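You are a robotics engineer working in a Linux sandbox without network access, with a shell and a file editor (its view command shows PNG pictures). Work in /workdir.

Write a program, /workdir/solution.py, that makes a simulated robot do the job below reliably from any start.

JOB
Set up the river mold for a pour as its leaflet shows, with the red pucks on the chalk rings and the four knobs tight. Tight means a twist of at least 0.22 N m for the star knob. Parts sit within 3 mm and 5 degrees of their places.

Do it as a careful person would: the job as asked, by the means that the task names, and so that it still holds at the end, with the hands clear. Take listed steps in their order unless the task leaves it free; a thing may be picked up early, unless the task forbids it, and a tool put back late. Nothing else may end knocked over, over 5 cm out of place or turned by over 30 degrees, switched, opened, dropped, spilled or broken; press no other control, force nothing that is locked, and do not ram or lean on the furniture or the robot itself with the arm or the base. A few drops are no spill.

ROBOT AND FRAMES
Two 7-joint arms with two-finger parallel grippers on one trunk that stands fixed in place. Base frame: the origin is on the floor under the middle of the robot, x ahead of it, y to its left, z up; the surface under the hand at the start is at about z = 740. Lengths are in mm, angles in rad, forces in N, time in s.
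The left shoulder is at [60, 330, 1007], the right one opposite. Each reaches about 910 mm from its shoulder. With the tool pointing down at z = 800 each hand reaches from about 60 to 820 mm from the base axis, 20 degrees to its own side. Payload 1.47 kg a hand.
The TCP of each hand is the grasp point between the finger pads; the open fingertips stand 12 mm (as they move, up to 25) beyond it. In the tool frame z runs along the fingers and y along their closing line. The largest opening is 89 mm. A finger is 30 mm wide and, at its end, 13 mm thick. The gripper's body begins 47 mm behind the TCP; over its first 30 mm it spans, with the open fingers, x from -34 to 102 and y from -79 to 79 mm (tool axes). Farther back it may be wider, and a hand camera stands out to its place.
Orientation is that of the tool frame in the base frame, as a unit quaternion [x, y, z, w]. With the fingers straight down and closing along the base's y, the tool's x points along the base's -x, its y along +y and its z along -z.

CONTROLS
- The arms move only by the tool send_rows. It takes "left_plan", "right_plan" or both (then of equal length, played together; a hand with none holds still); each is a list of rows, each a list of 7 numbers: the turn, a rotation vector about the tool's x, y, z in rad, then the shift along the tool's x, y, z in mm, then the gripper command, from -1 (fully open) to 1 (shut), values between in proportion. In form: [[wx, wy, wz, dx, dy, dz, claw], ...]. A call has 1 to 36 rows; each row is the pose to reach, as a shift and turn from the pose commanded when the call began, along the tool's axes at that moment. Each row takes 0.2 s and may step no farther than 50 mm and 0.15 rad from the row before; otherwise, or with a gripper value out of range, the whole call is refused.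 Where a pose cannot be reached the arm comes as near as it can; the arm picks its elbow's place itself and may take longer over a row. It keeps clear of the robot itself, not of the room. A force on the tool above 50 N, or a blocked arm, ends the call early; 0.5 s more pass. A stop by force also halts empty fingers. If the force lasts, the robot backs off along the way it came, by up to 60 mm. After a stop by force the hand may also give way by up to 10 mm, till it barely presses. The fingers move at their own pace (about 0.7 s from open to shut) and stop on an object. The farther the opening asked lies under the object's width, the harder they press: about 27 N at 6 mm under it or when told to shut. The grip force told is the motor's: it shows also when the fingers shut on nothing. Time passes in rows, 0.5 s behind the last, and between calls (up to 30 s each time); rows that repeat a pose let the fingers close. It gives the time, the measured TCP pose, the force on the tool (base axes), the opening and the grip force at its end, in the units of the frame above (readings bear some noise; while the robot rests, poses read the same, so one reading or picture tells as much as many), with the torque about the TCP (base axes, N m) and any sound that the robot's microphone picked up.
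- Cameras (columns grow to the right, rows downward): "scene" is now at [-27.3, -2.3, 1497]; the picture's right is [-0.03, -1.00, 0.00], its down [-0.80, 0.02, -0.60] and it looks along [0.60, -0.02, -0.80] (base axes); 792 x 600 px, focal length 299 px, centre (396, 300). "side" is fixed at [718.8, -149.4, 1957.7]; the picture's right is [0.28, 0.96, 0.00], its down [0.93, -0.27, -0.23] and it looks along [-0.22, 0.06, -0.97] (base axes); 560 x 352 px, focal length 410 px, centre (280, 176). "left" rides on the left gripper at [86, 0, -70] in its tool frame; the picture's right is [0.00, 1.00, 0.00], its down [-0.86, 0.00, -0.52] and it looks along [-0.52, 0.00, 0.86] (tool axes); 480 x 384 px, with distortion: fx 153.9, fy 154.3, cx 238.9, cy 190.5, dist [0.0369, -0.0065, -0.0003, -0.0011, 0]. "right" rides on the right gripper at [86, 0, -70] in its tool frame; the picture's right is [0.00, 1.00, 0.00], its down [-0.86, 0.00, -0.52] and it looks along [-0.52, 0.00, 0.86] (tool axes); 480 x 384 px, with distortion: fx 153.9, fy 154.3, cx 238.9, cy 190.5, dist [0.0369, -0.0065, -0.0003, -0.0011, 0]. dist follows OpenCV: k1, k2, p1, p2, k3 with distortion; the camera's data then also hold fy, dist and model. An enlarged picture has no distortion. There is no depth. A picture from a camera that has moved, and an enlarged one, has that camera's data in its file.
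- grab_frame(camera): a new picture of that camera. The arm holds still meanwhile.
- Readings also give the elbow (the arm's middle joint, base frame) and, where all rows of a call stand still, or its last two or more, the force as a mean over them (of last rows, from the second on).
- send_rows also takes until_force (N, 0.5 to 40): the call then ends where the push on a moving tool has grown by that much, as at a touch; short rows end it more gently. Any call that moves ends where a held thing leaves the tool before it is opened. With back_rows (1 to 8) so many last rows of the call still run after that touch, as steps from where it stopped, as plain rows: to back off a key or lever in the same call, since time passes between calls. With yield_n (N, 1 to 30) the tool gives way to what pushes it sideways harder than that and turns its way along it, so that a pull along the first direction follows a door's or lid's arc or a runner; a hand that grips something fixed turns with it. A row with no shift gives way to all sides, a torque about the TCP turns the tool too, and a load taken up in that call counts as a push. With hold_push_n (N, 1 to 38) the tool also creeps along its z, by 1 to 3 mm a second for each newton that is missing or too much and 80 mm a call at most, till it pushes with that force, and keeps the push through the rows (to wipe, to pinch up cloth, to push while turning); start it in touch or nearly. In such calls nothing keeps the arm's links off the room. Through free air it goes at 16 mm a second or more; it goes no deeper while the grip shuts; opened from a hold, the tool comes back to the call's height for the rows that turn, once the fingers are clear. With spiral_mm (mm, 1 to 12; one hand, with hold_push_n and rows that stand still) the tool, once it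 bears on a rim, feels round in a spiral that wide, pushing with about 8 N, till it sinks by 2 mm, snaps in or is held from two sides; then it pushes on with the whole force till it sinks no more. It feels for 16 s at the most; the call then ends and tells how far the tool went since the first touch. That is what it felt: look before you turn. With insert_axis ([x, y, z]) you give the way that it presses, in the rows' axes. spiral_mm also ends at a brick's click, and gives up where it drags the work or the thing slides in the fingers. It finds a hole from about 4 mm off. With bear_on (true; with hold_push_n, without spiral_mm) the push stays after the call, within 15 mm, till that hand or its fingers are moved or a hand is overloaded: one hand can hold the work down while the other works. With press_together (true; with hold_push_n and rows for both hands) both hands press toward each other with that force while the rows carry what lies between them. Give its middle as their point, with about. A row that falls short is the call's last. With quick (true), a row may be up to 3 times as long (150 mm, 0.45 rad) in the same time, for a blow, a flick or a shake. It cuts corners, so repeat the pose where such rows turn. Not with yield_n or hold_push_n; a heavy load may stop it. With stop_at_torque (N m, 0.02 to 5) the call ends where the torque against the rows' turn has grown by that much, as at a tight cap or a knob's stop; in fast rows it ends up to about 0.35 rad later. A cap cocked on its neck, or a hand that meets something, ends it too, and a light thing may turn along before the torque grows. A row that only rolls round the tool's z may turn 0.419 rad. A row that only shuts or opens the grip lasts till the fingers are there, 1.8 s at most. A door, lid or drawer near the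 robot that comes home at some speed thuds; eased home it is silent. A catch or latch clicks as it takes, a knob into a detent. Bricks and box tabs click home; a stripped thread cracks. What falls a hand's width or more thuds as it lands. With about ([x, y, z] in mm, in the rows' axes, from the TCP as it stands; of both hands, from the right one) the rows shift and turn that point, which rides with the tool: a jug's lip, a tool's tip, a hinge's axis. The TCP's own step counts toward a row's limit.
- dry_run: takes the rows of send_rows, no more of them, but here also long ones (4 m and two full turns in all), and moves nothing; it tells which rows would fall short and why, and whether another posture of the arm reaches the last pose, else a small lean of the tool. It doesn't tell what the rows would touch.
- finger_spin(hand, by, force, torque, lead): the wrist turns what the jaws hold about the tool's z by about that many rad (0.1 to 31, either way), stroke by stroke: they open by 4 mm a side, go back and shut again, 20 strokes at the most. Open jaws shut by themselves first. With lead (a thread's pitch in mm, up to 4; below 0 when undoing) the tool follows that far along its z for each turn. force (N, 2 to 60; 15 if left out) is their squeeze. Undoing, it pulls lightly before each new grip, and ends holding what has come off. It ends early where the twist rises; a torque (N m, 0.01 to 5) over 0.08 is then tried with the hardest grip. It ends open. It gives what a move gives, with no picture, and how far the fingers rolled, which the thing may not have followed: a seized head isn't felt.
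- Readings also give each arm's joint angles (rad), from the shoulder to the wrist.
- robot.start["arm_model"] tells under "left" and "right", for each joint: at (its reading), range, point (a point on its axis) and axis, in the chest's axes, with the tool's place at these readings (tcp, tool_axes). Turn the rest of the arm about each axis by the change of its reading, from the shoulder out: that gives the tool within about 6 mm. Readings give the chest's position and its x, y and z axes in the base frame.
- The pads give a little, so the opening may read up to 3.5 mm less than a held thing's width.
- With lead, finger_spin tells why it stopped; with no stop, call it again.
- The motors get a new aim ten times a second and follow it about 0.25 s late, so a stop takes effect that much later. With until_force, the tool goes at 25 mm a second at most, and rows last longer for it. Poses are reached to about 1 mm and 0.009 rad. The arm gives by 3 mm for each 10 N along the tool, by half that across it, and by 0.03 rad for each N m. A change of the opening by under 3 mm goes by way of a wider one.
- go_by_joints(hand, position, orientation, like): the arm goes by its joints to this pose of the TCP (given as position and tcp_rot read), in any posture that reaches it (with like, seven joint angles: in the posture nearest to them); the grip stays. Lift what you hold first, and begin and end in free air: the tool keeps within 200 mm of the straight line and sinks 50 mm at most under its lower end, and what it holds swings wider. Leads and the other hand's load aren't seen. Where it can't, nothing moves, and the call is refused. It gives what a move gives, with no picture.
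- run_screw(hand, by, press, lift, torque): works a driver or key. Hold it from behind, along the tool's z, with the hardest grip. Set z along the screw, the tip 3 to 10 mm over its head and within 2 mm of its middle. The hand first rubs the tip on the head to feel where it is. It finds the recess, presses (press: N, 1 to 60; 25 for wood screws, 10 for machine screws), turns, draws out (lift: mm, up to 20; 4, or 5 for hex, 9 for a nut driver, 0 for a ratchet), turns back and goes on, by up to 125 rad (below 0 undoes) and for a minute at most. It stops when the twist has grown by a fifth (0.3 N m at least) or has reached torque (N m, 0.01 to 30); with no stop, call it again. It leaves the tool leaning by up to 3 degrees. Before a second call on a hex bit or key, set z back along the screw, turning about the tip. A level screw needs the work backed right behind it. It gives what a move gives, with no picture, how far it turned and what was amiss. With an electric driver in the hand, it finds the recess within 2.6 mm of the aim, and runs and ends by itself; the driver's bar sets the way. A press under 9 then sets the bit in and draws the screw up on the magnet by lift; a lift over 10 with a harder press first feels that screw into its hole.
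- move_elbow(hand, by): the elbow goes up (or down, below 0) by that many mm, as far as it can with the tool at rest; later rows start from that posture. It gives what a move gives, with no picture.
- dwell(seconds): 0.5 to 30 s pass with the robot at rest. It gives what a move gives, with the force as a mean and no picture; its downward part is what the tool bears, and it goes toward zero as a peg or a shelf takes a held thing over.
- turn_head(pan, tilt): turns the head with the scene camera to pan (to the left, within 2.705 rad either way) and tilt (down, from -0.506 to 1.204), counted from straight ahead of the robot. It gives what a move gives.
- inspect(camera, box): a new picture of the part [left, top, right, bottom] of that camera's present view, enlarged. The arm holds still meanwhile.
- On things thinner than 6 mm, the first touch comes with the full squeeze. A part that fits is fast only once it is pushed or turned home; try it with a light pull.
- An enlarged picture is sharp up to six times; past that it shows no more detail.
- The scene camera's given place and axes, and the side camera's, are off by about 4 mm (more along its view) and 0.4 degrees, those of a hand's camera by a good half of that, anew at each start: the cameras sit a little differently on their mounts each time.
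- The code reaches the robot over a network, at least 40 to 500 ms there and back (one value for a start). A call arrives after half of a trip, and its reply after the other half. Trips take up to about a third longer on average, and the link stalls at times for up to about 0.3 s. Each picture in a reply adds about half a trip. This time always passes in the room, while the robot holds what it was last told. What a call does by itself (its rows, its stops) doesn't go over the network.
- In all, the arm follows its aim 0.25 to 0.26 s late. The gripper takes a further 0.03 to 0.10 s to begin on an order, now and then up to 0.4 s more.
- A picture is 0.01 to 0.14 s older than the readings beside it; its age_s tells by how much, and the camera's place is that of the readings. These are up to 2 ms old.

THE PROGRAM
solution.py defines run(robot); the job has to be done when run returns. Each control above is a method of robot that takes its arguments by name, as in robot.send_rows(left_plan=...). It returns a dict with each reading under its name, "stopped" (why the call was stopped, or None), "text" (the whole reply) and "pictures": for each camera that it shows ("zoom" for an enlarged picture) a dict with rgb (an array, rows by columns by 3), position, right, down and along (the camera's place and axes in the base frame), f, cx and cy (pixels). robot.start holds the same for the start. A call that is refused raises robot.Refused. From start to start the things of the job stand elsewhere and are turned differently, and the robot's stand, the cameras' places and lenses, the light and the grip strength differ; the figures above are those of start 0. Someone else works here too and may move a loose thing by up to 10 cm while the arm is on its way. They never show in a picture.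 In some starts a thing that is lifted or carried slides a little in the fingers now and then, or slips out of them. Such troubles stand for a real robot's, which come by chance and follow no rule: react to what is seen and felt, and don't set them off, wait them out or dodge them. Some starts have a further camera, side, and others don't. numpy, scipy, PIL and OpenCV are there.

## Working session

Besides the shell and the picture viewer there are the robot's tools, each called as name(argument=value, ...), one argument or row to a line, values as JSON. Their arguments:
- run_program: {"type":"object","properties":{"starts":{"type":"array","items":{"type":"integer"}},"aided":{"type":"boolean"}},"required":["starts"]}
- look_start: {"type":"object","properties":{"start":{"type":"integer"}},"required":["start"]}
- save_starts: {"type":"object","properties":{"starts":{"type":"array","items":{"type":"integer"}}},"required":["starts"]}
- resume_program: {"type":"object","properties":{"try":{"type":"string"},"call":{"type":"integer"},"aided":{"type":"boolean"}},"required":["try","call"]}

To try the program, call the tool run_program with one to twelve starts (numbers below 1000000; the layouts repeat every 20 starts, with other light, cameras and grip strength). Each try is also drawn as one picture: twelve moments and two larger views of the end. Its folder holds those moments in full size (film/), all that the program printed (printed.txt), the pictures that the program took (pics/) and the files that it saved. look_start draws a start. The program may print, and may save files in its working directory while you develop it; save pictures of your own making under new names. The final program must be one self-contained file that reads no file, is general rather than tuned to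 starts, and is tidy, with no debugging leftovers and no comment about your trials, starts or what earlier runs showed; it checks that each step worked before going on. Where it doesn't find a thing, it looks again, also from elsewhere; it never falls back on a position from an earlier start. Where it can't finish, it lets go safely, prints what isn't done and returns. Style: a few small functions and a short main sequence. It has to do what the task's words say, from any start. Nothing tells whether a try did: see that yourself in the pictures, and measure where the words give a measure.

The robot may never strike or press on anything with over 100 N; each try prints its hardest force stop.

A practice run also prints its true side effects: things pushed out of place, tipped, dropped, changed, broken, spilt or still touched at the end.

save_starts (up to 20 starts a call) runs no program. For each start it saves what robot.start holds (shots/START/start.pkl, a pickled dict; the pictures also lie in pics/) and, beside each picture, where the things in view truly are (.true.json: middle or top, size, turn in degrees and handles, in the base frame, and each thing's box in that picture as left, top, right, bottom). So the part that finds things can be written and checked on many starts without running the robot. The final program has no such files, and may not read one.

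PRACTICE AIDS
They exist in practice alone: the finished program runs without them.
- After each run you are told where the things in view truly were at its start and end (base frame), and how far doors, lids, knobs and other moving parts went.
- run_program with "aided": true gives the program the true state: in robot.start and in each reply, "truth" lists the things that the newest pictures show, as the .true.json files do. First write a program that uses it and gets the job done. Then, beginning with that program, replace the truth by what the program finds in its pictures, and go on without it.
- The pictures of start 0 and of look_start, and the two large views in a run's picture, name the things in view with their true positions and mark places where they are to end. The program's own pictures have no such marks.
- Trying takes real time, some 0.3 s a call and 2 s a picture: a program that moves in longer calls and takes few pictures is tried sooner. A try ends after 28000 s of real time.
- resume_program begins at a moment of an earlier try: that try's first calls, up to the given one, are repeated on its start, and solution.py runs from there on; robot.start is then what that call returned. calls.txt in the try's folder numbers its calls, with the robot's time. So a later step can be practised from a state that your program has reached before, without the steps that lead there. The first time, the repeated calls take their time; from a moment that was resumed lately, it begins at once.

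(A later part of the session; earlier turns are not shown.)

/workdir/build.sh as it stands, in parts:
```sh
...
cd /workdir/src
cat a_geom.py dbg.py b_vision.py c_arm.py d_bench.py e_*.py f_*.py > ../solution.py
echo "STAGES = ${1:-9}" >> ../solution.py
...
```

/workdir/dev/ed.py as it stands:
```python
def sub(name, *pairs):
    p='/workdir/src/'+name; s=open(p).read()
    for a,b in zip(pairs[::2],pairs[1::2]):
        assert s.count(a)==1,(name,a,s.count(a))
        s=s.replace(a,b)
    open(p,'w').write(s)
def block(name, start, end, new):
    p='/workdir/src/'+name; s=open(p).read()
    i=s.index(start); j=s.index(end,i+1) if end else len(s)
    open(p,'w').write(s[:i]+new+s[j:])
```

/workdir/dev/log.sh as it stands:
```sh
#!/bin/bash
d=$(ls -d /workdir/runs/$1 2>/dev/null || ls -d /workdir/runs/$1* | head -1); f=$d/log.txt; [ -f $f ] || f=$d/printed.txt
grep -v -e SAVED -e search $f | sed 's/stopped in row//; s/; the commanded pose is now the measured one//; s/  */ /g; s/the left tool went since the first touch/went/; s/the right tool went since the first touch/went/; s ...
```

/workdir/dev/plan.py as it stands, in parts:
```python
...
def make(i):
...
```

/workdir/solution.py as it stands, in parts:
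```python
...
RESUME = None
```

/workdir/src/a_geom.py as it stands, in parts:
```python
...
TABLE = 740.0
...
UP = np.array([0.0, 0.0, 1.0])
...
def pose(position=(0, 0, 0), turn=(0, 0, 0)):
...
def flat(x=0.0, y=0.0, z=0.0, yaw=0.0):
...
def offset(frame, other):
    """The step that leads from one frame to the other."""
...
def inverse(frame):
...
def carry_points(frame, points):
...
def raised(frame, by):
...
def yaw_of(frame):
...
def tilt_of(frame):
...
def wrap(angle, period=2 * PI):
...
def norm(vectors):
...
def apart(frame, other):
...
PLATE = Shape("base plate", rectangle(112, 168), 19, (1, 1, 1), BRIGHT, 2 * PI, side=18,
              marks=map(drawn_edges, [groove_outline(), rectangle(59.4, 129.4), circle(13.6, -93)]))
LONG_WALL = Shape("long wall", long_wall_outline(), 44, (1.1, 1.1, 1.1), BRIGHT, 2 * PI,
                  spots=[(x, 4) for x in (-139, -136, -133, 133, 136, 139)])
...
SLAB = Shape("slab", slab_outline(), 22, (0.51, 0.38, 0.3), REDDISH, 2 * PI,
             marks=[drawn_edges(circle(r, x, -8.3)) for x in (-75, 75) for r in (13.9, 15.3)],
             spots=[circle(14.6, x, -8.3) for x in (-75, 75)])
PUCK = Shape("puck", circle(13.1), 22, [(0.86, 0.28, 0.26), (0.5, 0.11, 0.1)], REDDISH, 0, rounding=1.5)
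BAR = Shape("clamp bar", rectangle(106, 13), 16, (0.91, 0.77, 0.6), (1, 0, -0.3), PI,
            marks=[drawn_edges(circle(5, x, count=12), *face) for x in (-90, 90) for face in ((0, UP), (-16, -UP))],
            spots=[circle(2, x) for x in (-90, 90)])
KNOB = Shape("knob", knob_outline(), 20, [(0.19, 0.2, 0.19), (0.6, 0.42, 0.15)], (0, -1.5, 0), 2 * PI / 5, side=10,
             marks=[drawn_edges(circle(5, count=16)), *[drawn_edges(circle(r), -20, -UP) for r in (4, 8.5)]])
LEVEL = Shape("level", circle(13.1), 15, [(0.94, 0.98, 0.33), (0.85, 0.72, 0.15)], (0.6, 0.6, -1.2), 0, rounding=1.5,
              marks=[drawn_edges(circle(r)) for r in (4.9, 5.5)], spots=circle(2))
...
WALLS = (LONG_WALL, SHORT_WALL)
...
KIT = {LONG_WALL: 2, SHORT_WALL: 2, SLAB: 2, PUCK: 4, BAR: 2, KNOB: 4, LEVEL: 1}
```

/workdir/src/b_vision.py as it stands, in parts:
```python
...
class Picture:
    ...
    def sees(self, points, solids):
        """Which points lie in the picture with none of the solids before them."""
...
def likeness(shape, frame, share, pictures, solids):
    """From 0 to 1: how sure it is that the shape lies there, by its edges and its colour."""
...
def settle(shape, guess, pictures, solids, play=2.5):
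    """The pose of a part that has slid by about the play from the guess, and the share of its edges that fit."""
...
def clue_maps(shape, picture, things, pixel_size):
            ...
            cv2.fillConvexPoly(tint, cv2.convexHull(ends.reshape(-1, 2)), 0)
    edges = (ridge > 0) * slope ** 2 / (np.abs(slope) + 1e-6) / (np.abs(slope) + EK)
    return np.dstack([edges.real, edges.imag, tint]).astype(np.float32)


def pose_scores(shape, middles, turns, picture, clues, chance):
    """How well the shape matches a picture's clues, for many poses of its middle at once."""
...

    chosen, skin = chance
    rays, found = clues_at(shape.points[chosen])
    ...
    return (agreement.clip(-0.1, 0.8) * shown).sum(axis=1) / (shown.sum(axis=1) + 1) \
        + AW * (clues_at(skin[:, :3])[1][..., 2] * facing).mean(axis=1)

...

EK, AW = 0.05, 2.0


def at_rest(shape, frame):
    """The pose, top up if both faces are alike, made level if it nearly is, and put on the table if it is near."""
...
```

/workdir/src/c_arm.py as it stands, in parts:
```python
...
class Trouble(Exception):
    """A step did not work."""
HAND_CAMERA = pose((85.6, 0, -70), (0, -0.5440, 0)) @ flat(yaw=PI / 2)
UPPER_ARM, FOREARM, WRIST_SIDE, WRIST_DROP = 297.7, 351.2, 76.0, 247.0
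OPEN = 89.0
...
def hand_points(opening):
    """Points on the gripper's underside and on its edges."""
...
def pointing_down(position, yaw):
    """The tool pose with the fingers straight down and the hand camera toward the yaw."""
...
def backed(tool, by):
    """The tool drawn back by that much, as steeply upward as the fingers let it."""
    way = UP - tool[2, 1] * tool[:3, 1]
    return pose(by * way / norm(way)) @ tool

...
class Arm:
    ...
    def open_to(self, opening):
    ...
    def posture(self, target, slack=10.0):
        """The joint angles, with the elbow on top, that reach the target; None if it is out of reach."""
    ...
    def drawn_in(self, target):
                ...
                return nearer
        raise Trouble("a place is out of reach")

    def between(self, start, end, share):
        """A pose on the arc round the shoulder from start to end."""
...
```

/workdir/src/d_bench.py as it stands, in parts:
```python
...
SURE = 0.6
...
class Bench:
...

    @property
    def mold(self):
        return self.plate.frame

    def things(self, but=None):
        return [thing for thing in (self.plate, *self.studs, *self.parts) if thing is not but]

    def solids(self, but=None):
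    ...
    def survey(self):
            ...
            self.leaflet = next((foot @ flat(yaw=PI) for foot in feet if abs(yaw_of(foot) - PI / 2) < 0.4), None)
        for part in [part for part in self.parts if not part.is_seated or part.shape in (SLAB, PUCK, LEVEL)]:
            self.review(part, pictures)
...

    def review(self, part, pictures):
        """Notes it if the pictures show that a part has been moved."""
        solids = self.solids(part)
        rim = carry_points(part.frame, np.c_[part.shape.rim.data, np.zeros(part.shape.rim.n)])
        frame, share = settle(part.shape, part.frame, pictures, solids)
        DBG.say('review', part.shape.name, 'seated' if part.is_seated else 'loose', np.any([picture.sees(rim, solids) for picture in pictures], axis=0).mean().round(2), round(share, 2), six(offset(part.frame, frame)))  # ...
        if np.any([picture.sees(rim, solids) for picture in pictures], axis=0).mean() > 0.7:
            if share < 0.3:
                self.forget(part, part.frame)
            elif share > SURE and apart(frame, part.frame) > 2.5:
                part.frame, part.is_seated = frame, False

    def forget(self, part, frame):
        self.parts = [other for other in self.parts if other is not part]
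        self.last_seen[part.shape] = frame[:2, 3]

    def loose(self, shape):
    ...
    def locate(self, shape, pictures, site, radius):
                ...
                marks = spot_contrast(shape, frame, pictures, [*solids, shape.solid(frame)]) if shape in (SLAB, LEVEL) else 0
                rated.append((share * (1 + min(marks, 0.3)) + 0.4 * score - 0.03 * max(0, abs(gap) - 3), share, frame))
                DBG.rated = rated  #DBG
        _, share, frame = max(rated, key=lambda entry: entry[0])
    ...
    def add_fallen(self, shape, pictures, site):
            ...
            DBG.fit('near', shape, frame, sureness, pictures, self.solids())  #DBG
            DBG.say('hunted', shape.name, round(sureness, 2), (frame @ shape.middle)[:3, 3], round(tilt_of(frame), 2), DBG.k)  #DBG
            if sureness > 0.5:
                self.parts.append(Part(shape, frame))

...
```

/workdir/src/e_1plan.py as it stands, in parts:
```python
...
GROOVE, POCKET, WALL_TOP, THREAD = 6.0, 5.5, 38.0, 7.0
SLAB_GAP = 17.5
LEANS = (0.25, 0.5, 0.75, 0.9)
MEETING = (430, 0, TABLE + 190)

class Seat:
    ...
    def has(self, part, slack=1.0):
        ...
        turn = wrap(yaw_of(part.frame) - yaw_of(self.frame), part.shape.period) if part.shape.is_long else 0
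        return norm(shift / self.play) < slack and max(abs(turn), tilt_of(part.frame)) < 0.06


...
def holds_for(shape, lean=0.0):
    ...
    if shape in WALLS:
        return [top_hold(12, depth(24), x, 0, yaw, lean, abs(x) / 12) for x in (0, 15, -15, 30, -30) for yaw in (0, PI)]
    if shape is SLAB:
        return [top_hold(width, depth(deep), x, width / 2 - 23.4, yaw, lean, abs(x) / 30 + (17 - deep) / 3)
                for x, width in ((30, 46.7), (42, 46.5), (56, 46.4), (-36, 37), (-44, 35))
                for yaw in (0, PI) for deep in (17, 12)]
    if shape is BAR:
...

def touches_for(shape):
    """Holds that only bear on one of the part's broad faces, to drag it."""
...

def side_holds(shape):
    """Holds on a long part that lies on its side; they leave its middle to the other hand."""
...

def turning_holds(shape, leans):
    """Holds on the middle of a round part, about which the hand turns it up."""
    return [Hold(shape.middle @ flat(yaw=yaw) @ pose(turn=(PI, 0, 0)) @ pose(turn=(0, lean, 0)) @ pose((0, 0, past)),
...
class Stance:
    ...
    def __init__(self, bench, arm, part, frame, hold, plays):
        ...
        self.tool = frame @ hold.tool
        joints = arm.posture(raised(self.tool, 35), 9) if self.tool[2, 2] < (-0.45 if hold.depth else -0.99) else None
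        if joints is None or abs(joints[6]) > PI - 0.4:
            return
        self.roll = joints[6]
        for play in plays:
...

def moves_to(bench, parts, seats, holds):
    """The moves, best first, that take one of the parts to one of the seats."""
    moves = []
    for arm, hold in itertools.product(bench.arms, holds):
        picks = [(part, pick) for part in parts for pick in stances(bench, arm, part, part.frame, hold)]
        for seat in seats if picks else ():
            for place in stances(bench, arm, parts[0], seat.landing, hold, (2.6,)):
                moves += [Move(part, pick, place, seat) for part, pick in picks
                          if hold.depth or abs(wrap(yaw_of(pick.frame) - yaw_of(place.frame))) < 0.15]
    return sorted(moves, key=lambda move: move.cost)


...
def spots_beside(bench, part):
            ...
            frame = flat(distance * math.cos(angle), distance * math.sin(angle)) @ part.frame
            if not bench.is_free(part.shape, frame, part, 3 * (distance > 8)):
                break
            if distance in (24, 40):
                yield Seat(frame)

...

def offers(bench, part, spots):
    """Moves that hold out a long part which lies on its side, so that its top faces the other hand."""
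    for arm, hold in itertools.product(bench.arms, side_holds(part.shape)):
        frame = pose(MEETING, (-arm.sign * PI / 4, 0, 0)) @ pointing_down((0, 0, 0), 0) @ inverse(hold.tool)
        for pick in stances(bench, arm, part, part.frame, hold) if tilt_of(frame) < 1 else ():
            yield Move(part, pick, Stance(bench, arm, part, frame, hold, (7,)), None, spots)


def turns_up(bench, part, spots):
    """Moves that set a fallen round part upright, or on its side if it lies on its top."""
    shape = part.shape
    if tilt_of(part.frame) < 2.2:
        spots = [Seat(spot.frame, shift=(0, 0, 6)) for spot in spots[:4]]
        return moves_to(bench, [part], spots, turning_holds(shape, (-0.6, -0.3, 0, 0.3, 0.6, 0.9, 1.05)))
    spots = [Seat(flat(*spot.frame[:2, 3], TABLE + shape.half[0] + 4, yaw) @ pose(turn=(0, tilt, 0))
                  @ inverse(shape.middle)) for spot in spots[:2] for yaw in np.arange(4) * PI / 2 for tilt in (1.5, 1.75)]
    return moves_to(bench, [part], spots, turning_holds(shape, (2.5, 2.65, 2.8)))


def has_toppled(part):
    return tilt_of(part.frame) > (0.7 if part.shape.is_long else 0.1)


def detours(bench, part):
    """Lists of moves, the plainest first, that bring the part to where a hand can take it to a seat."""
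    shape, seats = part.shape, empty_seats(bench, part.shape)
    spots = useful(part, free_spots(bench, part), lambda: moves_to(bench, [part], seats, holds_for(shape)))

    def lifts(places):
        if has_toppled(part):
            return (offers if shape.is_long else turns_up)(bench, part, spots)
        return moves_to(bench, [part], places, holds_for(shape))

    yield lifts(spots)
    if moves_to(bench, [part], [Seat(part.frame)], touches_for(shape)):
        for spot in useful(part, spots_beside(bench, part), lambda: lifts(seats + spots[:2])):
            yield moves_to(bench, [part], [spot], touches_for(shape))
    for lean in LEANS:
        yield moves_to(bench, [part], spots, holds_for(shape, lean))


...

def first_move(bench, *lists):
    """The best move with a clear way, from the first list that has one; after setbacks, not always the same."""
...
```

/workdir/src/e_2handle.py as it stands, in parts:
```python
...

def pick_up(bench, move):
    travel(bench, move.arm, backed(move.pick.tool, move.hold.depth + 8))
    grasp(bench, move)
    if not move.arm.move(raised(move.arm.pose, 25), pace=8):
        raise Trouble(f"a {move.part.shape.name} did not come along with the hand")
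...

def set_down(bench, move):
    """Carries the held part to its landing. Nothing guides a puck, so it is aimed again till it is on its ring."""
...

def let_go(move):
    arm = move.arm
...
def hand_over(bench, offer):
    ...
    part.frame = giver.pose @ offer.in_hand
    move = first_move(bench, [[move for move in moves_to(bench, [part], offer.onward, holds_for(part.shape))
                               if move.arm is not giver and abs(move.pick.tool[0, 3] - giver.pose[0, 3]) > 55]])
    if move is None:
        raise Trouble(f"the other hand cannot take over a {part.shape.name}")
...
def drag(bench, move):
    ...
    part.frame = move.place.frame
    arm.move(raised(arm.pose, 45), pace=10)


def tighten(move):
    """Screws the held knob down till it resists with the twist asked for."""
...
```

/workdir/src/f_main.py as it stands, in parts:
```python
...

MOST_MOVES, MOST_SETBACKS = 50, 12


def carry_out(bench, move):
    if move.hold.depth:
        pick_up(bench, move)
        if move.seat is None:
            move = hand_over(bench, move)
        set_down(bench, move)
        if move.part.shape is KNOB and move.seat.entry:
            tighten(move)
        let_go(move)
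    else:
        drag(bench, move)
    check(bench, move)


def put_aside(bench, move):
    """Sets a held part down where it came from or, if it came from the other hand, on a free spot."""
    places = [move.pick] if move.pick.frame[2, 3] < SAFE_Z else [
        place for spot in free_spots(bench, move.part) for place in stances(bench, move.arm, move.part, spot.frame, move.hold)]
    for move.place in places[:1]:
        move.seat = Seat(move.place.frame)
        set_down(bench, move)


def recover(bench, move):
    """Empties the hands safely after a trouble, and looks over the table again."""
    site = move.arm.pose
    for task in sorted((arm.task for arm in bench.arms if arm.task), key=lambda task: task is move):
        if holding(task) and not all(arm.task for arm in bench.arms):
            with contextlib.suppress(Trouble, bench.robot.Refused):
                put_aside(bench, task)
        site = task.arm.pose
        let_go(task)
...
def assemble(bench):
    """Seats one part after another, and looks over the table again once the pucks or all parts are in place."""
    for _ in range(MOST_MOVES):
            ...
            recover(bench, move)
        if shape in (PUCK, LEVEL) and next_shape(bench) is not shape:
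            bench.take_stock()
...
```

View /workdir/dev/a.png

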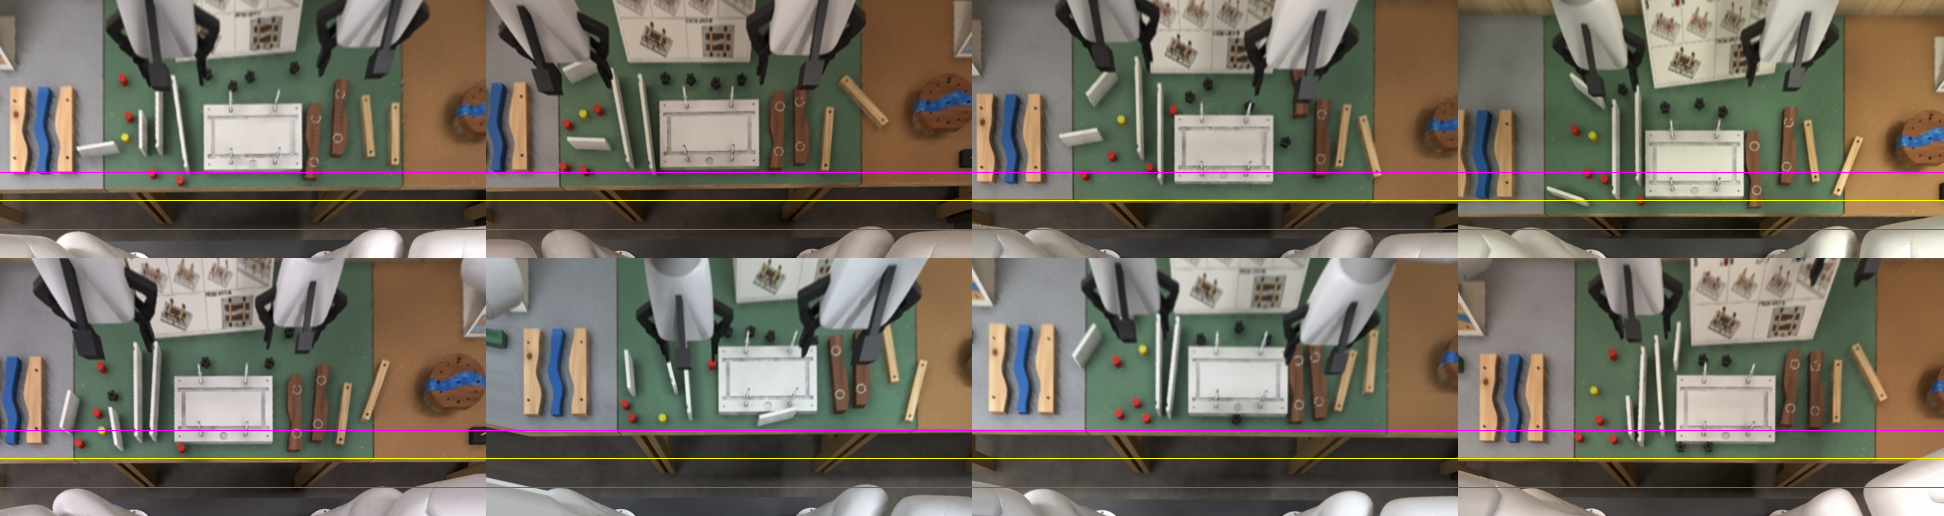

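```bash
cd /workdir && cp -r src /tmp/src_ctx4 && cat > /tmp/e1.py <<'E'
import sys; sys.path.insert(0,'/workdir/dev')
from ed import *
sub('b_vision.py','(np.abs(slope) + EK)','(np.abs(slope) + 0.05)','+ AW * (','+ 2 * (','EK, AW = 0.05, 2.0\n\n\n','',
    'picture, clues, chance):','picture, clues, samples):','chosen, skin = chance','chosen, skin = samples')
sub('c_arm.py','''    """The tool drawn back by that much, as steeply upward as the fingers let it."""
    way = UP - tool[2, 1] * tool[:3, 1]
''','''    """The tool drawn back by that much: unless it is level, as steeply upward as the fingers let it."""
    way = UP - tool[2, 1] * tool[:3, 1] if tool[2, 2] < -0.3 else -tool[:3, 2]
''','''        raise Trouble("a place is out of reach")''','''        import traceback; DBG.say('OUT OF REACH', self.side, repr(target.tolist()), repr(self.pose.tolist()), traceback.format_stack())  #DBG
        raise Trouble("a place is out of reach")''')
sub('d_bench.py','''        for part in [part for part in self.parts if not part.is_seated or part.shape in (SLAB, PUCK, LEVEL)]:''',
'''        for part in [part for part in self.parts if not (part.is_seated and part.shape in (BAR, KNOB))]:''')
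block('d_bench.py','    def review(','    def forget(','''    def review(self, part, pictures):
        """Notes it if the pictures show that a part has been moved, or that a long wall leans in its groove."""
        shape, solids = part.shape, self.solids(part)
        rim = carry_points(part.frame, np.c_[shape.rim.data, np.zeros(shape.rim.n)])
        if np.any([picture.sees(rim, solids) for picture in pictures], axis=0).mean() < 0.7:
            return
        leans = (0, 0.1, 0.19) if shape is LONG_WALL and part.is_seated else (0,)
        guesses = [part.frame @ pose((0, 0, -shape.height), (lean, 0, 0)) @ flat(z=shape.height) for lean in leans]
        frame, share = max((settle(shape, guess, pictures, solids) for guess in guesses), key=lambda entry: entry[1])
        DBG.say('review', part.shape.name, 'seated' if part.is_seated else 'loose', round(share, 2), round(likeness(shape, frame, share, pictures, solids), 2), six(offset(part.frame, frame)))  #DBG
        if (likeness(shape, frame, share, pictures, solids) if part.is_seated else share) < 0.3:
            self.forget(part, part.frame)
        elif share > SURE and apart(frame, part.frame) > 2.5:
            part.frame, part.is_seated = frame, False

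''')
sub('d_bench.py','''                rated.append((share * (1 + min(marks, 0.3)) + 0.4 * score - 0.03 * max(0, abs(gap) - 3), share, frame))
''','''                share *= self.is_free(shape, frame)
                rated.append((share * (1 + min(marks, 0.3)) + 0.4 * score - 0.03 * max(0, abs(gap) - 3), share, frame))
''','''            if sureness > 0.5:
''','''            if sureness > (0.3 if shape is KNOB else 0.5):
''',"DBG.say('hunted', shape.name, round(sureness, 2),","DBG.say('hunted', shape.name, round(sureness, 2), round(max(r[0] for r in DBG.rated), 2),")
sub('e_1plan.py','SLAB_GAP = 17.5','SLAB_GAP = 19.0','MEETING = (430, 0, TABLE + 190)','MEETING = (430, 0, TABLE + 205)',
'''max(abs(turn), tilt_of(part.frame)) < 0.06
''','''max(abs(turn), tilt_of(part.frame)) < 0.06 * slack
''','''        return [top_hold(12, depth(24), x, 0, yaw, lean, abs(x) / 12) for x in (0, 15, -15, 30, -30) for yaw in (0, PI)]
''','''        return [top_hold(12, depth(deep), x, 0, yaw, lean, abs(x) / 12 + (24 - deep))
                for x, deep in ((0, 24), (15, 24), (-15, 24), (30, 24), (-30, 24), (0, 12)) for yaw in (0, PI)]
''','''        return [top_hold(width, depth(deep), x, width / 2 - 23.4, yaw, lean, abs(x) / 30 + (17 - deep) / 3)
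                for x, width in ((30, 46.7), (42, 46.5), (56, 46.4), (-36, 37), (-44, 35))
                for yaw in (0, PI) for deep in (17, 12)]''','''        return [top_hold(width, depth(deep), x, width / 2 - 23.4, yaw, lean, abs(x) / 30 + (17 - deep) / 3)
                for x, width in SLAB_WIDTHS for yaw in (0, PI) for deep in (17, 12)]''',
'LEANS =','SLAB_WIDTHS = ((30, 46.7), (42, 46.5), (56, 46.4), (-36, 37), (-44, 35))\nLEANS =')
block('e_1plan.py','def touches_for(','def side_holds(','''def touches_for(part):
    """Holds that only bear on the part from straight above, to drag it."""
    shape = part.shape
    middle, points = (part.frame @ shape.middle)[:2, 3], carry_points(part.frame, shape.points)
    top = points[norm(points[:, :2] - middle) < 45, 2].max()
    tips = [pointing_down((*middle, top), yaw_of(part.frame) + turn) for turn in (PI / 2, -PI / 2)]
    return [Hold(inverse(part.frame) @ frame, 50 * shape.is_long, 0) for frame in tips]


def half_holds(shape, face):
    """Holds on a part's upper (face 1) or lower half (face -1) that leave the other half to the other hand."""
    if shape is SLAB:
        places = [(x, width / 2 - 23.4, yaw, width) for x, width in SLAB_WIDTHS for yaw in (0, PI)]
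    else:
        places = [(0, 0, yaw, 26 + 9 * face * (shape is KNOB)) for yaw in np.arange(6) * PI / 15]
    depth = shape.height / 2 - 1
    return [Hold(shape.middle @ flat(x, y, face, yaw) @ pose(turn=(PI * (face > 0), 0, 0)), width, depth)
            for x, y, yaw, width in places]


''')
sub('e_1plan.py','''def turning_holds(shape, leans):
    """Holds on the middle of a round part, about which the hand turns it up."""''','''def turning_holds(shape):
    """Holds on the middle of a round part, about which the hand turns it up."""
    leans = (-0.6, -0.3, 0, 0.3, 0.6, 0.9, 1.05)''',
'''        joints = arm.posture(raised(self.tool, 35), 9) if self.tool[2, 2] < (-0.45 if hold.depth else -0.99) else None
        if joints is None or abs(joints[6]) > PI - 0.4:
            return
''','''        wrist = carry_points(self.tool, (0, 0, -WRIST_DROP))
        is_steep = self.tool[2, 2] < (-0.45 if hold.depth else -0.99) or self.tool[2, 3] > SAFE_Z + 50
        joints = arm.posture(raised(self.tool, 35), 9) if is_steep else None
        if joints is None or abs(joints[6]) > PI - 0.4 or max(wrist[0], arm.sign * wrist[1]) < 260:
            return
''','''    @property
    def load(self):''','''    @property
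    def rights_wall(self):
        """Whether the part is a wall that leans in its groove, and need not be lifted."""
        return self.part.shape in WALLS and self.seat and Seat(self.seat.frame, play=(1, 3, 0.7)).has(self.part, 5)

    @property
    def load(self):''','''        for seat in seats if picks else ():
            for place in stances(bench, arm, parts[0], seat.landing, hold, (2.6,)):
                moves += [Move(part, pick, place, seat) for part, pick in picks
                          if hold.depth or abs(wrap(yaw_of(pick.frame) - yaw_of(place.frame))) < 0.15]
''','''        for seat in seats if picks else ():
            for place in stances(bench, arm, part, seat.landing, hold, (2.6,)):
                moves += [Move(part, pick, place, seat) for pick in picks
                          if hold.depth or abs(wrap(yaw_of(pick.frame) - yaw_of(place.frame))) < 0.15]
''','''def moves_to(bench, parts, seats, holds):
    """The moves, best first, that take one of the parts to one of the seats."""''','''def moves_to(bench, part, seats, holds):
    """The moves that take the part to one of the seats."""''',
'''        picks = [(part, pick) for part in parts for pick in stances(bench, arm, part, part.frame, hold)]
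''','''        picks = stances(bench, arm, part, part.frame, hold)
''','''    return sorted(moves, key=lambda move: move.cost)
''','''    return moves
''','''            if not bench.is_free(part.shape, frame, part, 3 * (distance > 8)):
                break
            if distance in (24, 40):
''','''            if not bench.is_free(part.shape, frame, part, 3 * (distance > 8)):
                break
            if distance in (24, 40) and frame[0, 3] > bench.mold[0, 3] - PLATE.half[0]:
''')
block('e_1plan.py','def offers(','def first_move(','''def offers(bench, part, spots):
    """Moves that hold out a part which lies on its side or its top, so that its top faces the other hand."""
    holds, angle = (half_holds(part.shape, -1), PI / 2) if is_overturned(part) else (side_holds(part.shape), PI / 4)
    for arm, hold in itertools.product(bench.arms, holds):
        frame = pose(MEETING, (-arm.sign * angle, 0, 0)) @ pointing_down((0, 0, 0), 0) @ inverse(hold.tool)
        for pick in stances(bench, arm, part, part.frame, hold) if tilt_of(frame) < angle + 0.1 else ():
            yield Move(part, pick, Stance(bench, arm, part, frame, hold, (7,)), None, spots)


def takeovers(bench, offer):
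    """The other hand's moves that take the offered part, clear of the giving hand's fingers."""
    shape, giver = offer.part.shape, offer.arm
    holds = half_holds(shape, 1) if giver.pose[2, 2] > -0.3 else holds_for(shape)
    for move in moves_to(bench, offer.part, offer.onward, holds):
        is_beside = abs(move.pick.tool[0, 3] - giver.pose[0, 3]) > 55
        is_across = abs(move.pick.tool[:3, 1] @ giver.pose[:3, 1]) < 0.12
        if move.arm is not giver and (is_beside or is_across):
            yield move


def has_toppled(part):
    return tilt_of(part.frame) > (0.7 if part.shape.is_long else 0.1)


def is_overturned(part):
    return tilt_of(part.frame) > 2.2


def can_be_dragged(bench, part):
    lies_low = part.corners()[:, 2].min() < bench.mold[2, 3] + 3 and (has_toppled(part) or part.shape not in WALLS)
    return lies_low and moves_to(bench, part, [Seat(part.frame)], touches_for(part))


def detours(bench, part):
    """Lists of moves, the plainest first, that bring the part to where a hand can take it to a seat."""
    shape, seats = part.shape, empty_seats(bench, part.shape)
    spots = useful(part, free_spots(bench, part), lambda: moves_to(bench, part, seats, holds_for(shape)))

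    def lifts(places):
        if not has_toppled(part):
            return moves_to(bench, part, places, holds_for(shape))
        if shape.is_long or is_overturned(part):
            return offers(bench, part, spots)
        return moves_to(bench, part, [Seat(spot.frame, shift=(0, 0, 6)) for spot in spots[:4]], turning_holds(shape))

    yield lifts(spots)
    beside = list(spots_beside(bench, part)) if can_be_dragged(bench, part) else []
    for spot in useful(part, beside, lambda: lifts(seats + spots[:2])):
        yield moves_to(bench, part, [spot], touches_for(part))
    for lean in LEANS:
        yield moves_to(bench, part, spots, holds_for(shape, lean))
    if tilt_of(part.frame) > 0.1:
        yield moves_to(bench, part, [spot for spot in beside if apart(spot.frame, part.frame) > 30], touches_for(part))


def vacant_seats(bench, part):
    """The part's empty seats in which no other loose part lies in the way."""
    others = [other for other in bench.parts if not other.is_seated and other is not part]
    body = part.shape.skin[:, :3] - 2 * part.shape.skin[:, 3:]
    return [seat for seat in empty_seats(bench, part.shape)
            if all(other.shape.clearance(other.frame, carry_points(seat.landing, body)) > 0 for other in others)]


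def direct_moves(bench, parts):
    """Lists of moves to the seats; a slab that lies in the mold already is drawn against its wall."""
    shape = parts[0].shape
    for part, seat in itertools.product(parts, empty_seats(bench, shape)):
        if shape is SLAB and Seat(seat.frame, play=(8, 26, 8)).has(part):
            yield moves_to(bench, part, [Seat(seat.frame, shift=(0, -2.5, 0))], touches_for(part))
    yield [move for part in parts if not has_toppled(part)
           for move in moves_to(bench, part, vacant_seats(bench, part), holds_for(shape))]


''')
block('e_2handle.py','def set_down(','def let_go(','''def aim(bench, move):
    """Nothing guides a puck: it is stood on the slab, where its height is known, till it is on its ring."""
    arm, part, ring = move.arm, move.part, move.place.frame
    for attempt in range(6):
        steer(move, -4, pace=2)
        watch(bench, move)
        ray = part.frame[:3, 3] - (arm.pose @ HAND_CAMERA)[:3, 3]
        part.frame = pose(ray * (ring[2, 3] - part.frame[2, 3]) / ray[2]) @ part.frame
        move.in_hand = inverse(arm.pose) @ part.frame
        DBG.say('aim', (part.frame - ring)[:3, 3])  #DBG
        if apart(part.frame, ring) < 1 + attempt / 5:
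            return
        steer(move, 3)


def set_down(bench, move):
    """Carries the held part to its landing."""
    travel(bench, move.arm, move.place.tool, move.load)
    watch(bench, move, 2)
    for _ in range(3):
        steer(move, move.seat.entry + 6)
        watch(bench, move)
        if insert(bench, move):
            return
    raise Trouble(f"a {move.part.shape.name} does not go into its place")


''')
sub('e_2handle.py','''    move = first_move(bench, [[move for move in moves_to(bench, [part], offer.onward, holds_for(part.shape))
                               if move.arm is not giver and abs(move.pick.tool[0, 3] - giver.pose[0, 3]) > 55]])
''','''    move = first_move(bench, [takeovers(bench, offer)])
''','''def pick_up(bench, move):
    travel(bench, move.arm, backed(move.pick.tool, move.hold.depth + 8))
    grasp(bench, move)
''','''def take_hold(bench, move):
    travel(bench, move.arm, backed(move.pick.tool, move.hold.depth + 8))
    grasp(bench, move)


def pick_up(bench, move):
    take_hold(bench, move)
''','''    arm.move(raised(arm.pose, 45), pace=10)
''','''    arm.move(raised(arm.pose, 45), pace=10)
    sight(bench, arm, part, 5.0)
''')
block('f_main.py','def carry_out(','def recover(','''def carry_out(bench, move):
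    if not move.hold.depth:
        drag(bench, move)
        if has_toppled(move.part):
            return
    elif move.rights_wall:
        take_hold(bench, move)
        insert(bench, move)
        let_go(move)
    else:
        pick_up(bench, move)
        if move.seat is None:
            move = hand_over(bench, move)
        set_down(bench, move)
        if move.seat.entry and move.part.shape in FINISH:
            FINISH[move.part.shape](bench, move)
        let_go(move)
    check(bench, move)


def put_aside(bench, move):
    """Sets a held part down where it came from or, if it came from the other hand, on a free spot."""
    places = [move.pick] if move.pick.frame[2, 3] < SAFE_Z else [
        place for spot in free_spots(bench, move.part)
        for place in stances(bench, move.arm, move.part, spot.frame, move.hold)]
    if places:
        move.place, move.seat = places[0], Seat(places[0].frame)
        set_down(bench, move)


''')
sub('f_main.py','MOST_MOVES, MOST_SETBACKS = 50, 12\n','MOST_MOVES, MOST_SETBACKS = 60, 12\nFINISH = {PUCK: aim, KNOB: tighten}\n',
'if shape in (PUCK, LEVEL) and next_shape','if shape in (SLAB, PUCK, LEVEL) and next_shape','once the pucks or all parts are in place','once the slabs, the pucks or all are in')
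sub('e_2handle.py','def tighten(move):','def tighten(bench, move):')
E
python3 /tmp/e1.py && ./build.sh && (python3 dev/plan.py 0 1 2 3 4 5 6 7 8 9 > /tmp/pa 2>&1 & python3 dev/plan.py 10 11 12 13 14 15 16 17 18 19 > /tmp/pb 2>&1; wait; cat /tmp/pa /tmp/pb)
```

```text
1647 ../solution.py
0 (515, -80) | l:3 l:3 | l:3 l:3 | r:4 r:9 | l:4 l:4 r:4 l:4 | r:3 r:3 | l:3 r:3 r:3 l*:5 r:3 | l:9 13s
1 (515, 20) | l:3 l:3 | l:3 l:3 | r:4 r:5 | l:4 l:4 l:4 l:5 | r:3 r:3 | r:3 l:3 r:3 l:3 | l:9 8s
2 (465, -30) | l:3 l:3 | l:3 l:3 | r:4 r*D:3 r:5 | l:4 l:4 l:4 l:11 | r:3 r:3 | r:3 l:3 l:3 r:9 | l:9 18s
3 (465, -80) | l:3 l:3 | l:3 l:3 | r:4 r:5 | r:4 l:4 l:4 l:4 | r:3 r:3 | r:3 l:3 r:3 r:3 | l:9 12s
4 (515, -30) | l:3 l:3 | l:3 l:3 | r:4 r:5 | l:4 l:4 l:4 r:4 | r:3 r:3 | l:3 r:3 r:3 l:3 | l:9 11s
5 (465, -80) | l:3 l:5 | l:3 r:3 | r:4 r:9 | l:4 l:4 l:4 l:4 | r:3 r:3 | r:3 r:3 r:3 l:3 | l:9 11s
6 (515, -180) | l:3 r:3 | l:3 l*:3 r:3 | r:4 r:5 | l:4 l:4 r:4 r:9 | r:3 r:3 | r:3 r:3 l:3 l*:10 r:3 | l:9 16s
7 (565, -130) | l:3 r:5 | l:3 l*:6 r:3 | r:4 r*D:3 r:5 | r:4 l:4 l:4 l:5 | r:3 r:3 | r:3 r:3 r*:11 r:3 r*:5 r:3 | l:9 17s
8 (415, -30) | l:3 r:10 | l:3 l:5 | r:4 r:8 | r:4 l:4 l:4 l:5 | r:3 r:3 | l:3 l:3 r:3 l:3 | FAIL(level [array([514., 321.])]) 17s
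9 (565, -130) | l:3 r:3 | l:3 r:8 | r:4 r:5 | l:4 l:4 l:5 l*:3 r:5 | r:3 r:3 | l:3 r:3 r:3 r*:5 r:3 | l:9 14s
10 (515, -30) | l:3 l:3 | l:3 l:3 | r:4 r:5 | l:4 l:4 l:4 l:4 | r:3 r:3 | l:3 r:3 r:3 l:3 | l:9 8s
11 (465, 20) | l:3 l:3 | l:3 l:3 | r:4 r:5 | l:4 l:4 l:4 r:5 | r:3 r:3 | r:3 l:3 r:3 r:3 | l:9 11s
12 (565, -80) | l:3 l:4 | r:3 l:3 | r:4 r:5 | l:4 l:4 l:5 l*:5 r:5 | r:3 r:3 | r:3 l:9 l*:5 l:3 l*:5 r:3 | l:9 13s
13 (465, -130) | l:3 l:3 | r:3 r:4 | r:4 r:5 | l:4 l:4 l:4 r:4 | r:3 r:3 | r:3 r:3 l:3 FAIL(knob [array([336., -72.])]) 18s
14 (515, -130) | l:3 r:3 | l:3 l*:3 r:3 | r:4 r:10 | r:4 r:4 l:4 r:5 | r:3 r:3 | r:3 l:3 r:3 r:9 | l:9 17s
15 (565, -180) | l:3 l*:3 r:3 | l:3 r:8 | r:4 r:5 | l:4 r:5 l:5 l*:9 r:4 | r:3 r:3 | r:3 r:3 r:3 r*:5 l:3 | l:9 15s
16 (465, -30) | l:3 l:3 | l:3 l:3 | r:4 r:5 | l:4 l:4 l:4 l:5 | r:3 r:3 | l:3 l:3 r:3 l:3 | r:9 11s
17 (515, -130) | l:3 r:3 | l:3 r:3 | r:4 r:5 | l:4 l:4 l:4 r:5 | r:3 r:3 | r:3 r:3 r:3 r:9 | r:9 9s
18 (465, -30) | l:3 l:6 | l:3 l:3 | r:4 r:5 | l:4 l:4 l:4 l:4 | r:3 r:3 | r:3 l:3 l:3 l:3 | l:9 7s
19 (465, -30) | l:4 l:11 | l:3 l:3 | r:4 r:5 | l:4 l:4 l:4 l:4 | r:3 r:3 | r:3 r:3 l:3 l:3 | l:9 12s
```

```bash
cd /workdir && python3 - <<'E'
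import sys; sys.path.insert(0,'/workdir/dev')
from ed import *
sub('e_1plan.py',' or max(wrist[0], arm.sign * wrist[1]) < 260:',' or norm(wrist[:2] - arm.shoulder[:2] * (1, -1)) < 250:')
E
./build.sh; cat > dev/t3.py <<'E'
import sys; sys.path.insert(0,'/workdir/dev')
from plan import *
for i in (0,5,8,14,2):
    b=make(i)
    while next_shape(b) is not PUCK:
        m=choose_move(b,next_shape(b)); p=m.part
        if p.shape is SLAB and m.hold.depth:
            pts=carry_points(m.place.tool,hand_points(m.place.opening))
            print(i,m.arm.side,m.hold.tool[:3,3],m.hold.depth,'pick',round(m.pick.cost,1),'place',round(m.place.cost,1),'hold',round(m.hold.cost,1),'room',round(b.clearance(pts,p),1),round(m.cost,1))
        p.frame=m.seat.frame; p.is_seated=any(s.has(p) for s in empty_seats(b,p.shape))
E
python3 dev/t3.py; python3 dev/plan.py 8 13
```

```text
1647 ../solution.py
0 right [30.   -0.05  6.68] 17 pick 0.0 place 3.2 hold 1.0 room 3.6 4.5
0 right [-44.    -5.9   12.54] 12 pick 2.4 place 3.2 hold 3.1 room 3.4 9.1
5 right [30.   -0.05  6.68] 17 pick 0.0 place 3.2 hold 1.0 room 3.6 4.5
5 right [-44.    -5.9   12.54] 12 pick 2.4 place 3.2 hold 3.1 room 3.4 9.1
8 right [30.   -0.05  6.68] 17 pick 0.0 place 3.2 hold 1.0 room 3.6 4.4
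8 right [-44.    -5.9   12.54] 12 pick 1.3 place 3.2 hold 3.1 room 3.4 8.0
14 right [30.   -0.05  6.68] 17 pick 0.0 place 3.2 hold 1.0 room 3.6 4.4
14 right [56.  -0.2  6.7] 17 pick 0.0 place 7.8 hold 1.9 room 1.1 10.1
2 right [30.   -0.05  6.68] 17 pick 0.0 place 3.2 hold 1.0 room 3.6 4.4
2 right [-44.    -5.9    7.54] 17 pick 0.0 place 3.2 hold 1.5 room 3.4 4.9
8 (415, -30) | l:3 r:10 | l:3 l:5 | r:4 r:8 | r:4 l:4 l:4 l:5 | r:3 r:3 | l:3 l:3 r:3 l:3 | l:9 12s
13 (465, -130) | l:3 l:3 | r:3 r:4 | r:4 r:5 | l:4 l:4 l:4 r:4 | r:3 r:3 | r:3 r:3 l:3 r*:12 r:3 | l:9 15s
```

```bash
cd /workdir && python3 - <<'E'
import sys; sys.path.insert(0,'/workdir/dev')
from ed import *
sub('e_1plan.py','((30, 46.7), (42, 46.5), (56, 46.4), (-36, 37), (-44, 35))','((30, 46.7), (39, 46.6), (47, 46.4), (56, 46.4), (-36, 37), (-44, 35), (-52, 36.3))')
E
cat > src/x3.py <<'E'

_pick_up, _seats_for, _run = pick_up, seats_for, run
DROPS = {}
FINISH.pop(KNOB)
def seats_for(bench, shape):
    s = _seats_for(bench, shape)
    return [Seat(x.landing, x.entry, play=(5, 5, 5)) for x in s] if shape is KNOB else s
def pick_up(bench, move):
    _pick_up(bench, move)
    shape, arm, rng = move.part.shape, move.arm, DBG.rng
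    if DROPS.get(shape) and move.seat and move.seat.entry and tilt_of(move.pick.frame) == 0 and (shape not in (KNOB, PUCK) or rng.random() < 0.75):
        DROPS[shape] -= 1
        bench.rise(arm, move.load)
        share = rng.uniform(0, 0.85) * (rng.random() < 0.75)
        if not shape.is_long and arm.pose[0, 3] < bench.mold[0, 3] - 70: share = max(share, 0.5)
        arm.swing(arm.between(arm.pose, bench.aloft(move.place.tool, move.load), share) @ pose(turn=rng.normal(size=3) * 0.08))
        arm.open_to(OPEN); DBG.say('DROP', shape.name, round(share, 2), arm.pose[:3, 3]); arm.open_to(0)
        raise Trouble('dropped on purpose')
_take_stock = Bench.take_stock
def take_stock(self):
    _take_stock(self)
    for t in self.robot.grab_frame(camera='scene').get('truth', []):
        if 4 < t['tilt'] and not (t['tilt'] > 176 and 'wall' in t['name']): DBG.say('   TRUTH', t['name'], t['centre'], t['yaw'], 'tilt', t['tilt'])
Bench.take_stock = take_stock
def run(robot):
    DBG.rng = np.random.default_rng(int(abs(robot.start['right_position'][0] * 10 + robot.start['left_position'][1] * 1000)))
    if not RESUME:
        for s in KIT: DROPS[s] = int(DBG.rng.random() < 0.5) + (s is KNOB) + (s is LEVEL and DBG.rng.random() < 0.5)
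    _run(robot)
E
./build.sh 4 '019_start1/state_439.pkl' x3.py
```

```text
1676 ../solution.py
```

resume_program(
  try="019_start1",
  call=439,
  aided=true,
)

```text
start 1: the program crashed; ended at 705 s after 0 calls; force stops 0; side effects: none; picture: runs/022_start1/film.png
truly, at the start (base frame, mm): long mold wall middle [540.0, 229.0, 762.0], turned 7.0 degrees; short mold wall middle [483.0, 425.0, 762.0], turned -3.0 degrees; walnut slab middle [524.0, -208.0, 751.0], turned -2.0 degrees; clamp bar middle [494.0, -382.0, 748.0], turned 85.0 degrees; long mold wall middle [561.0, 313.0, 762.0], turned 10.0 degrees; short mold wall middle [736.0, 441.0, 762.0], turned -156.0 degrees; walnut slab middle [539.0, -293.0, 751.0], turned -180.0 degrees; clamp bar middle [621.0, -506.0, 748.0], turned -48.0 degrees; hold-down puck middle [396.0, 450.0, 751.0], turned -164.0 degrees; hold-down puck middle [555.0, 506.0, 751.0], turned 45.0 degrees; hold-down puck middle [605.0, 399.0, 751.0], turned 73.0 degrees; hold-down puck middle [410.0, 519.0, 751.0], turned 51.0 degrees; bubble level middle [593.0, 452.0, 747.0], turned -160.0 degrees; star knob middle [706.0, 169.0, 750.0], turned 2.0 degrees; star knob middle [702.0, 81.0, 750.0], turned 45.0 degrees; star knob middle [699.0, -91.0, 750.0], turned -153.0 degrees
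truly, at the end (base frame, mm): long mold wall middle [560.0, 240.0, 746.0], turned 3.0 degrees; short mold wall middle [517.0, -116.0, 775.0], turned -90.0 degrees; walnut slab middle [547.0, 20.0, 770.0], turned 90.0 degrees; clamp bar middle [494.0, -382.0, 748.0], turned 85.0 degrees; long mold wall middle [542.0, 285.0, 746.0], turned 4.0 degrees; short mold wall middle [517.0, 156.0, 775.0], turned 90.0 degrees; walnut slab middle [476.0, 21.0, 770.0], turned -89.0 degrees; clamp bar middle [621.0, -506.0, 748.0], turned -48.0 degrees; hold-down puck middle [396.0, 450.0, 751.0], turned -164.0 degrees; hold-down puck middle [555.0, 506.0, 751.0], turned 45.0 degrees; hold-down puck middle [605.0, 399.0, 751.0], turned 73.0 degrees; hold-down puck middle [410.0, 519.0, 751.0], turned 51.0 degrees; bubble level middle [593.0, 452.0, 747.0], turned -160.0 degrees; star knob middle [706.0, 169.0, 750.0], turned 2.0 degrees; star knob middle [702.0, 81.0, 750.0], turned 45.0 degrees; star knob middle [699.0, -91.0, 750.0], turned -153.0 degrees
Traceback (most recent call last):
  File "solution.py", line 1673, in run
    DBG.rng = np.random.default_rng(int(abs(robot.start['right_position'][0] * 10 + robot.start['left_position'][1] * 1000)))
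                                            ~~~~~~~~~~~^^^^^^^^^^^^^^^^^^
KeyError: 'right_position'
```

```bash
cd /workdir; dev/log.sh 022 | grep -v -e "review [ck]" -e sight -e "at grasp" -e width | cut -c1-170 | head -90
```

```text
Traceback (most recent call last):
 File "solution.py", line 1673, in run
 DBG.rng = np.random.default_rng(int(abs(robot.start['right_position'][0] * 10 + robot.start['left_position'][1] * 1000)))
 ~~~~~~~~~~~^^^^^^^^^^^^^^^^^^
KeyError: 'right_position'
```

```bash
cd /workdir && cat >> src/x3.py <<'E'
_check = check
def check(bench, move):
    _check(bench, move)
    if move.part.shape is SLAB and not empty_seats(bench, SLAB) and not DROPS.get('lean') and DBG.rng.random() < 0.6:
        DROPS['lean'] = 1
        wall = [p for p in bench.parts if p.shape is LONG_WALL][DBG.rng.integers(2)]
        home = wall.frame
        m = first_move(bench, [moves_to(bench, wall, [Seat(wall.frame)], holds_for(LONG_WALL))])
        if m:
            take_hold(bench, m)
            m.arm.move(wall.frame @ pose((0, 0, -42.5), (0.2, 0, 0)) @ flat(z=44) @ m.hold.tool, pace=2)
            let_go(m); wall.frame = home; DBG.say('DROP (lean) wall', home[:3, 3])
E
./build.sh 9 - x3.py
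```

```text
1688 ../solution.py
```

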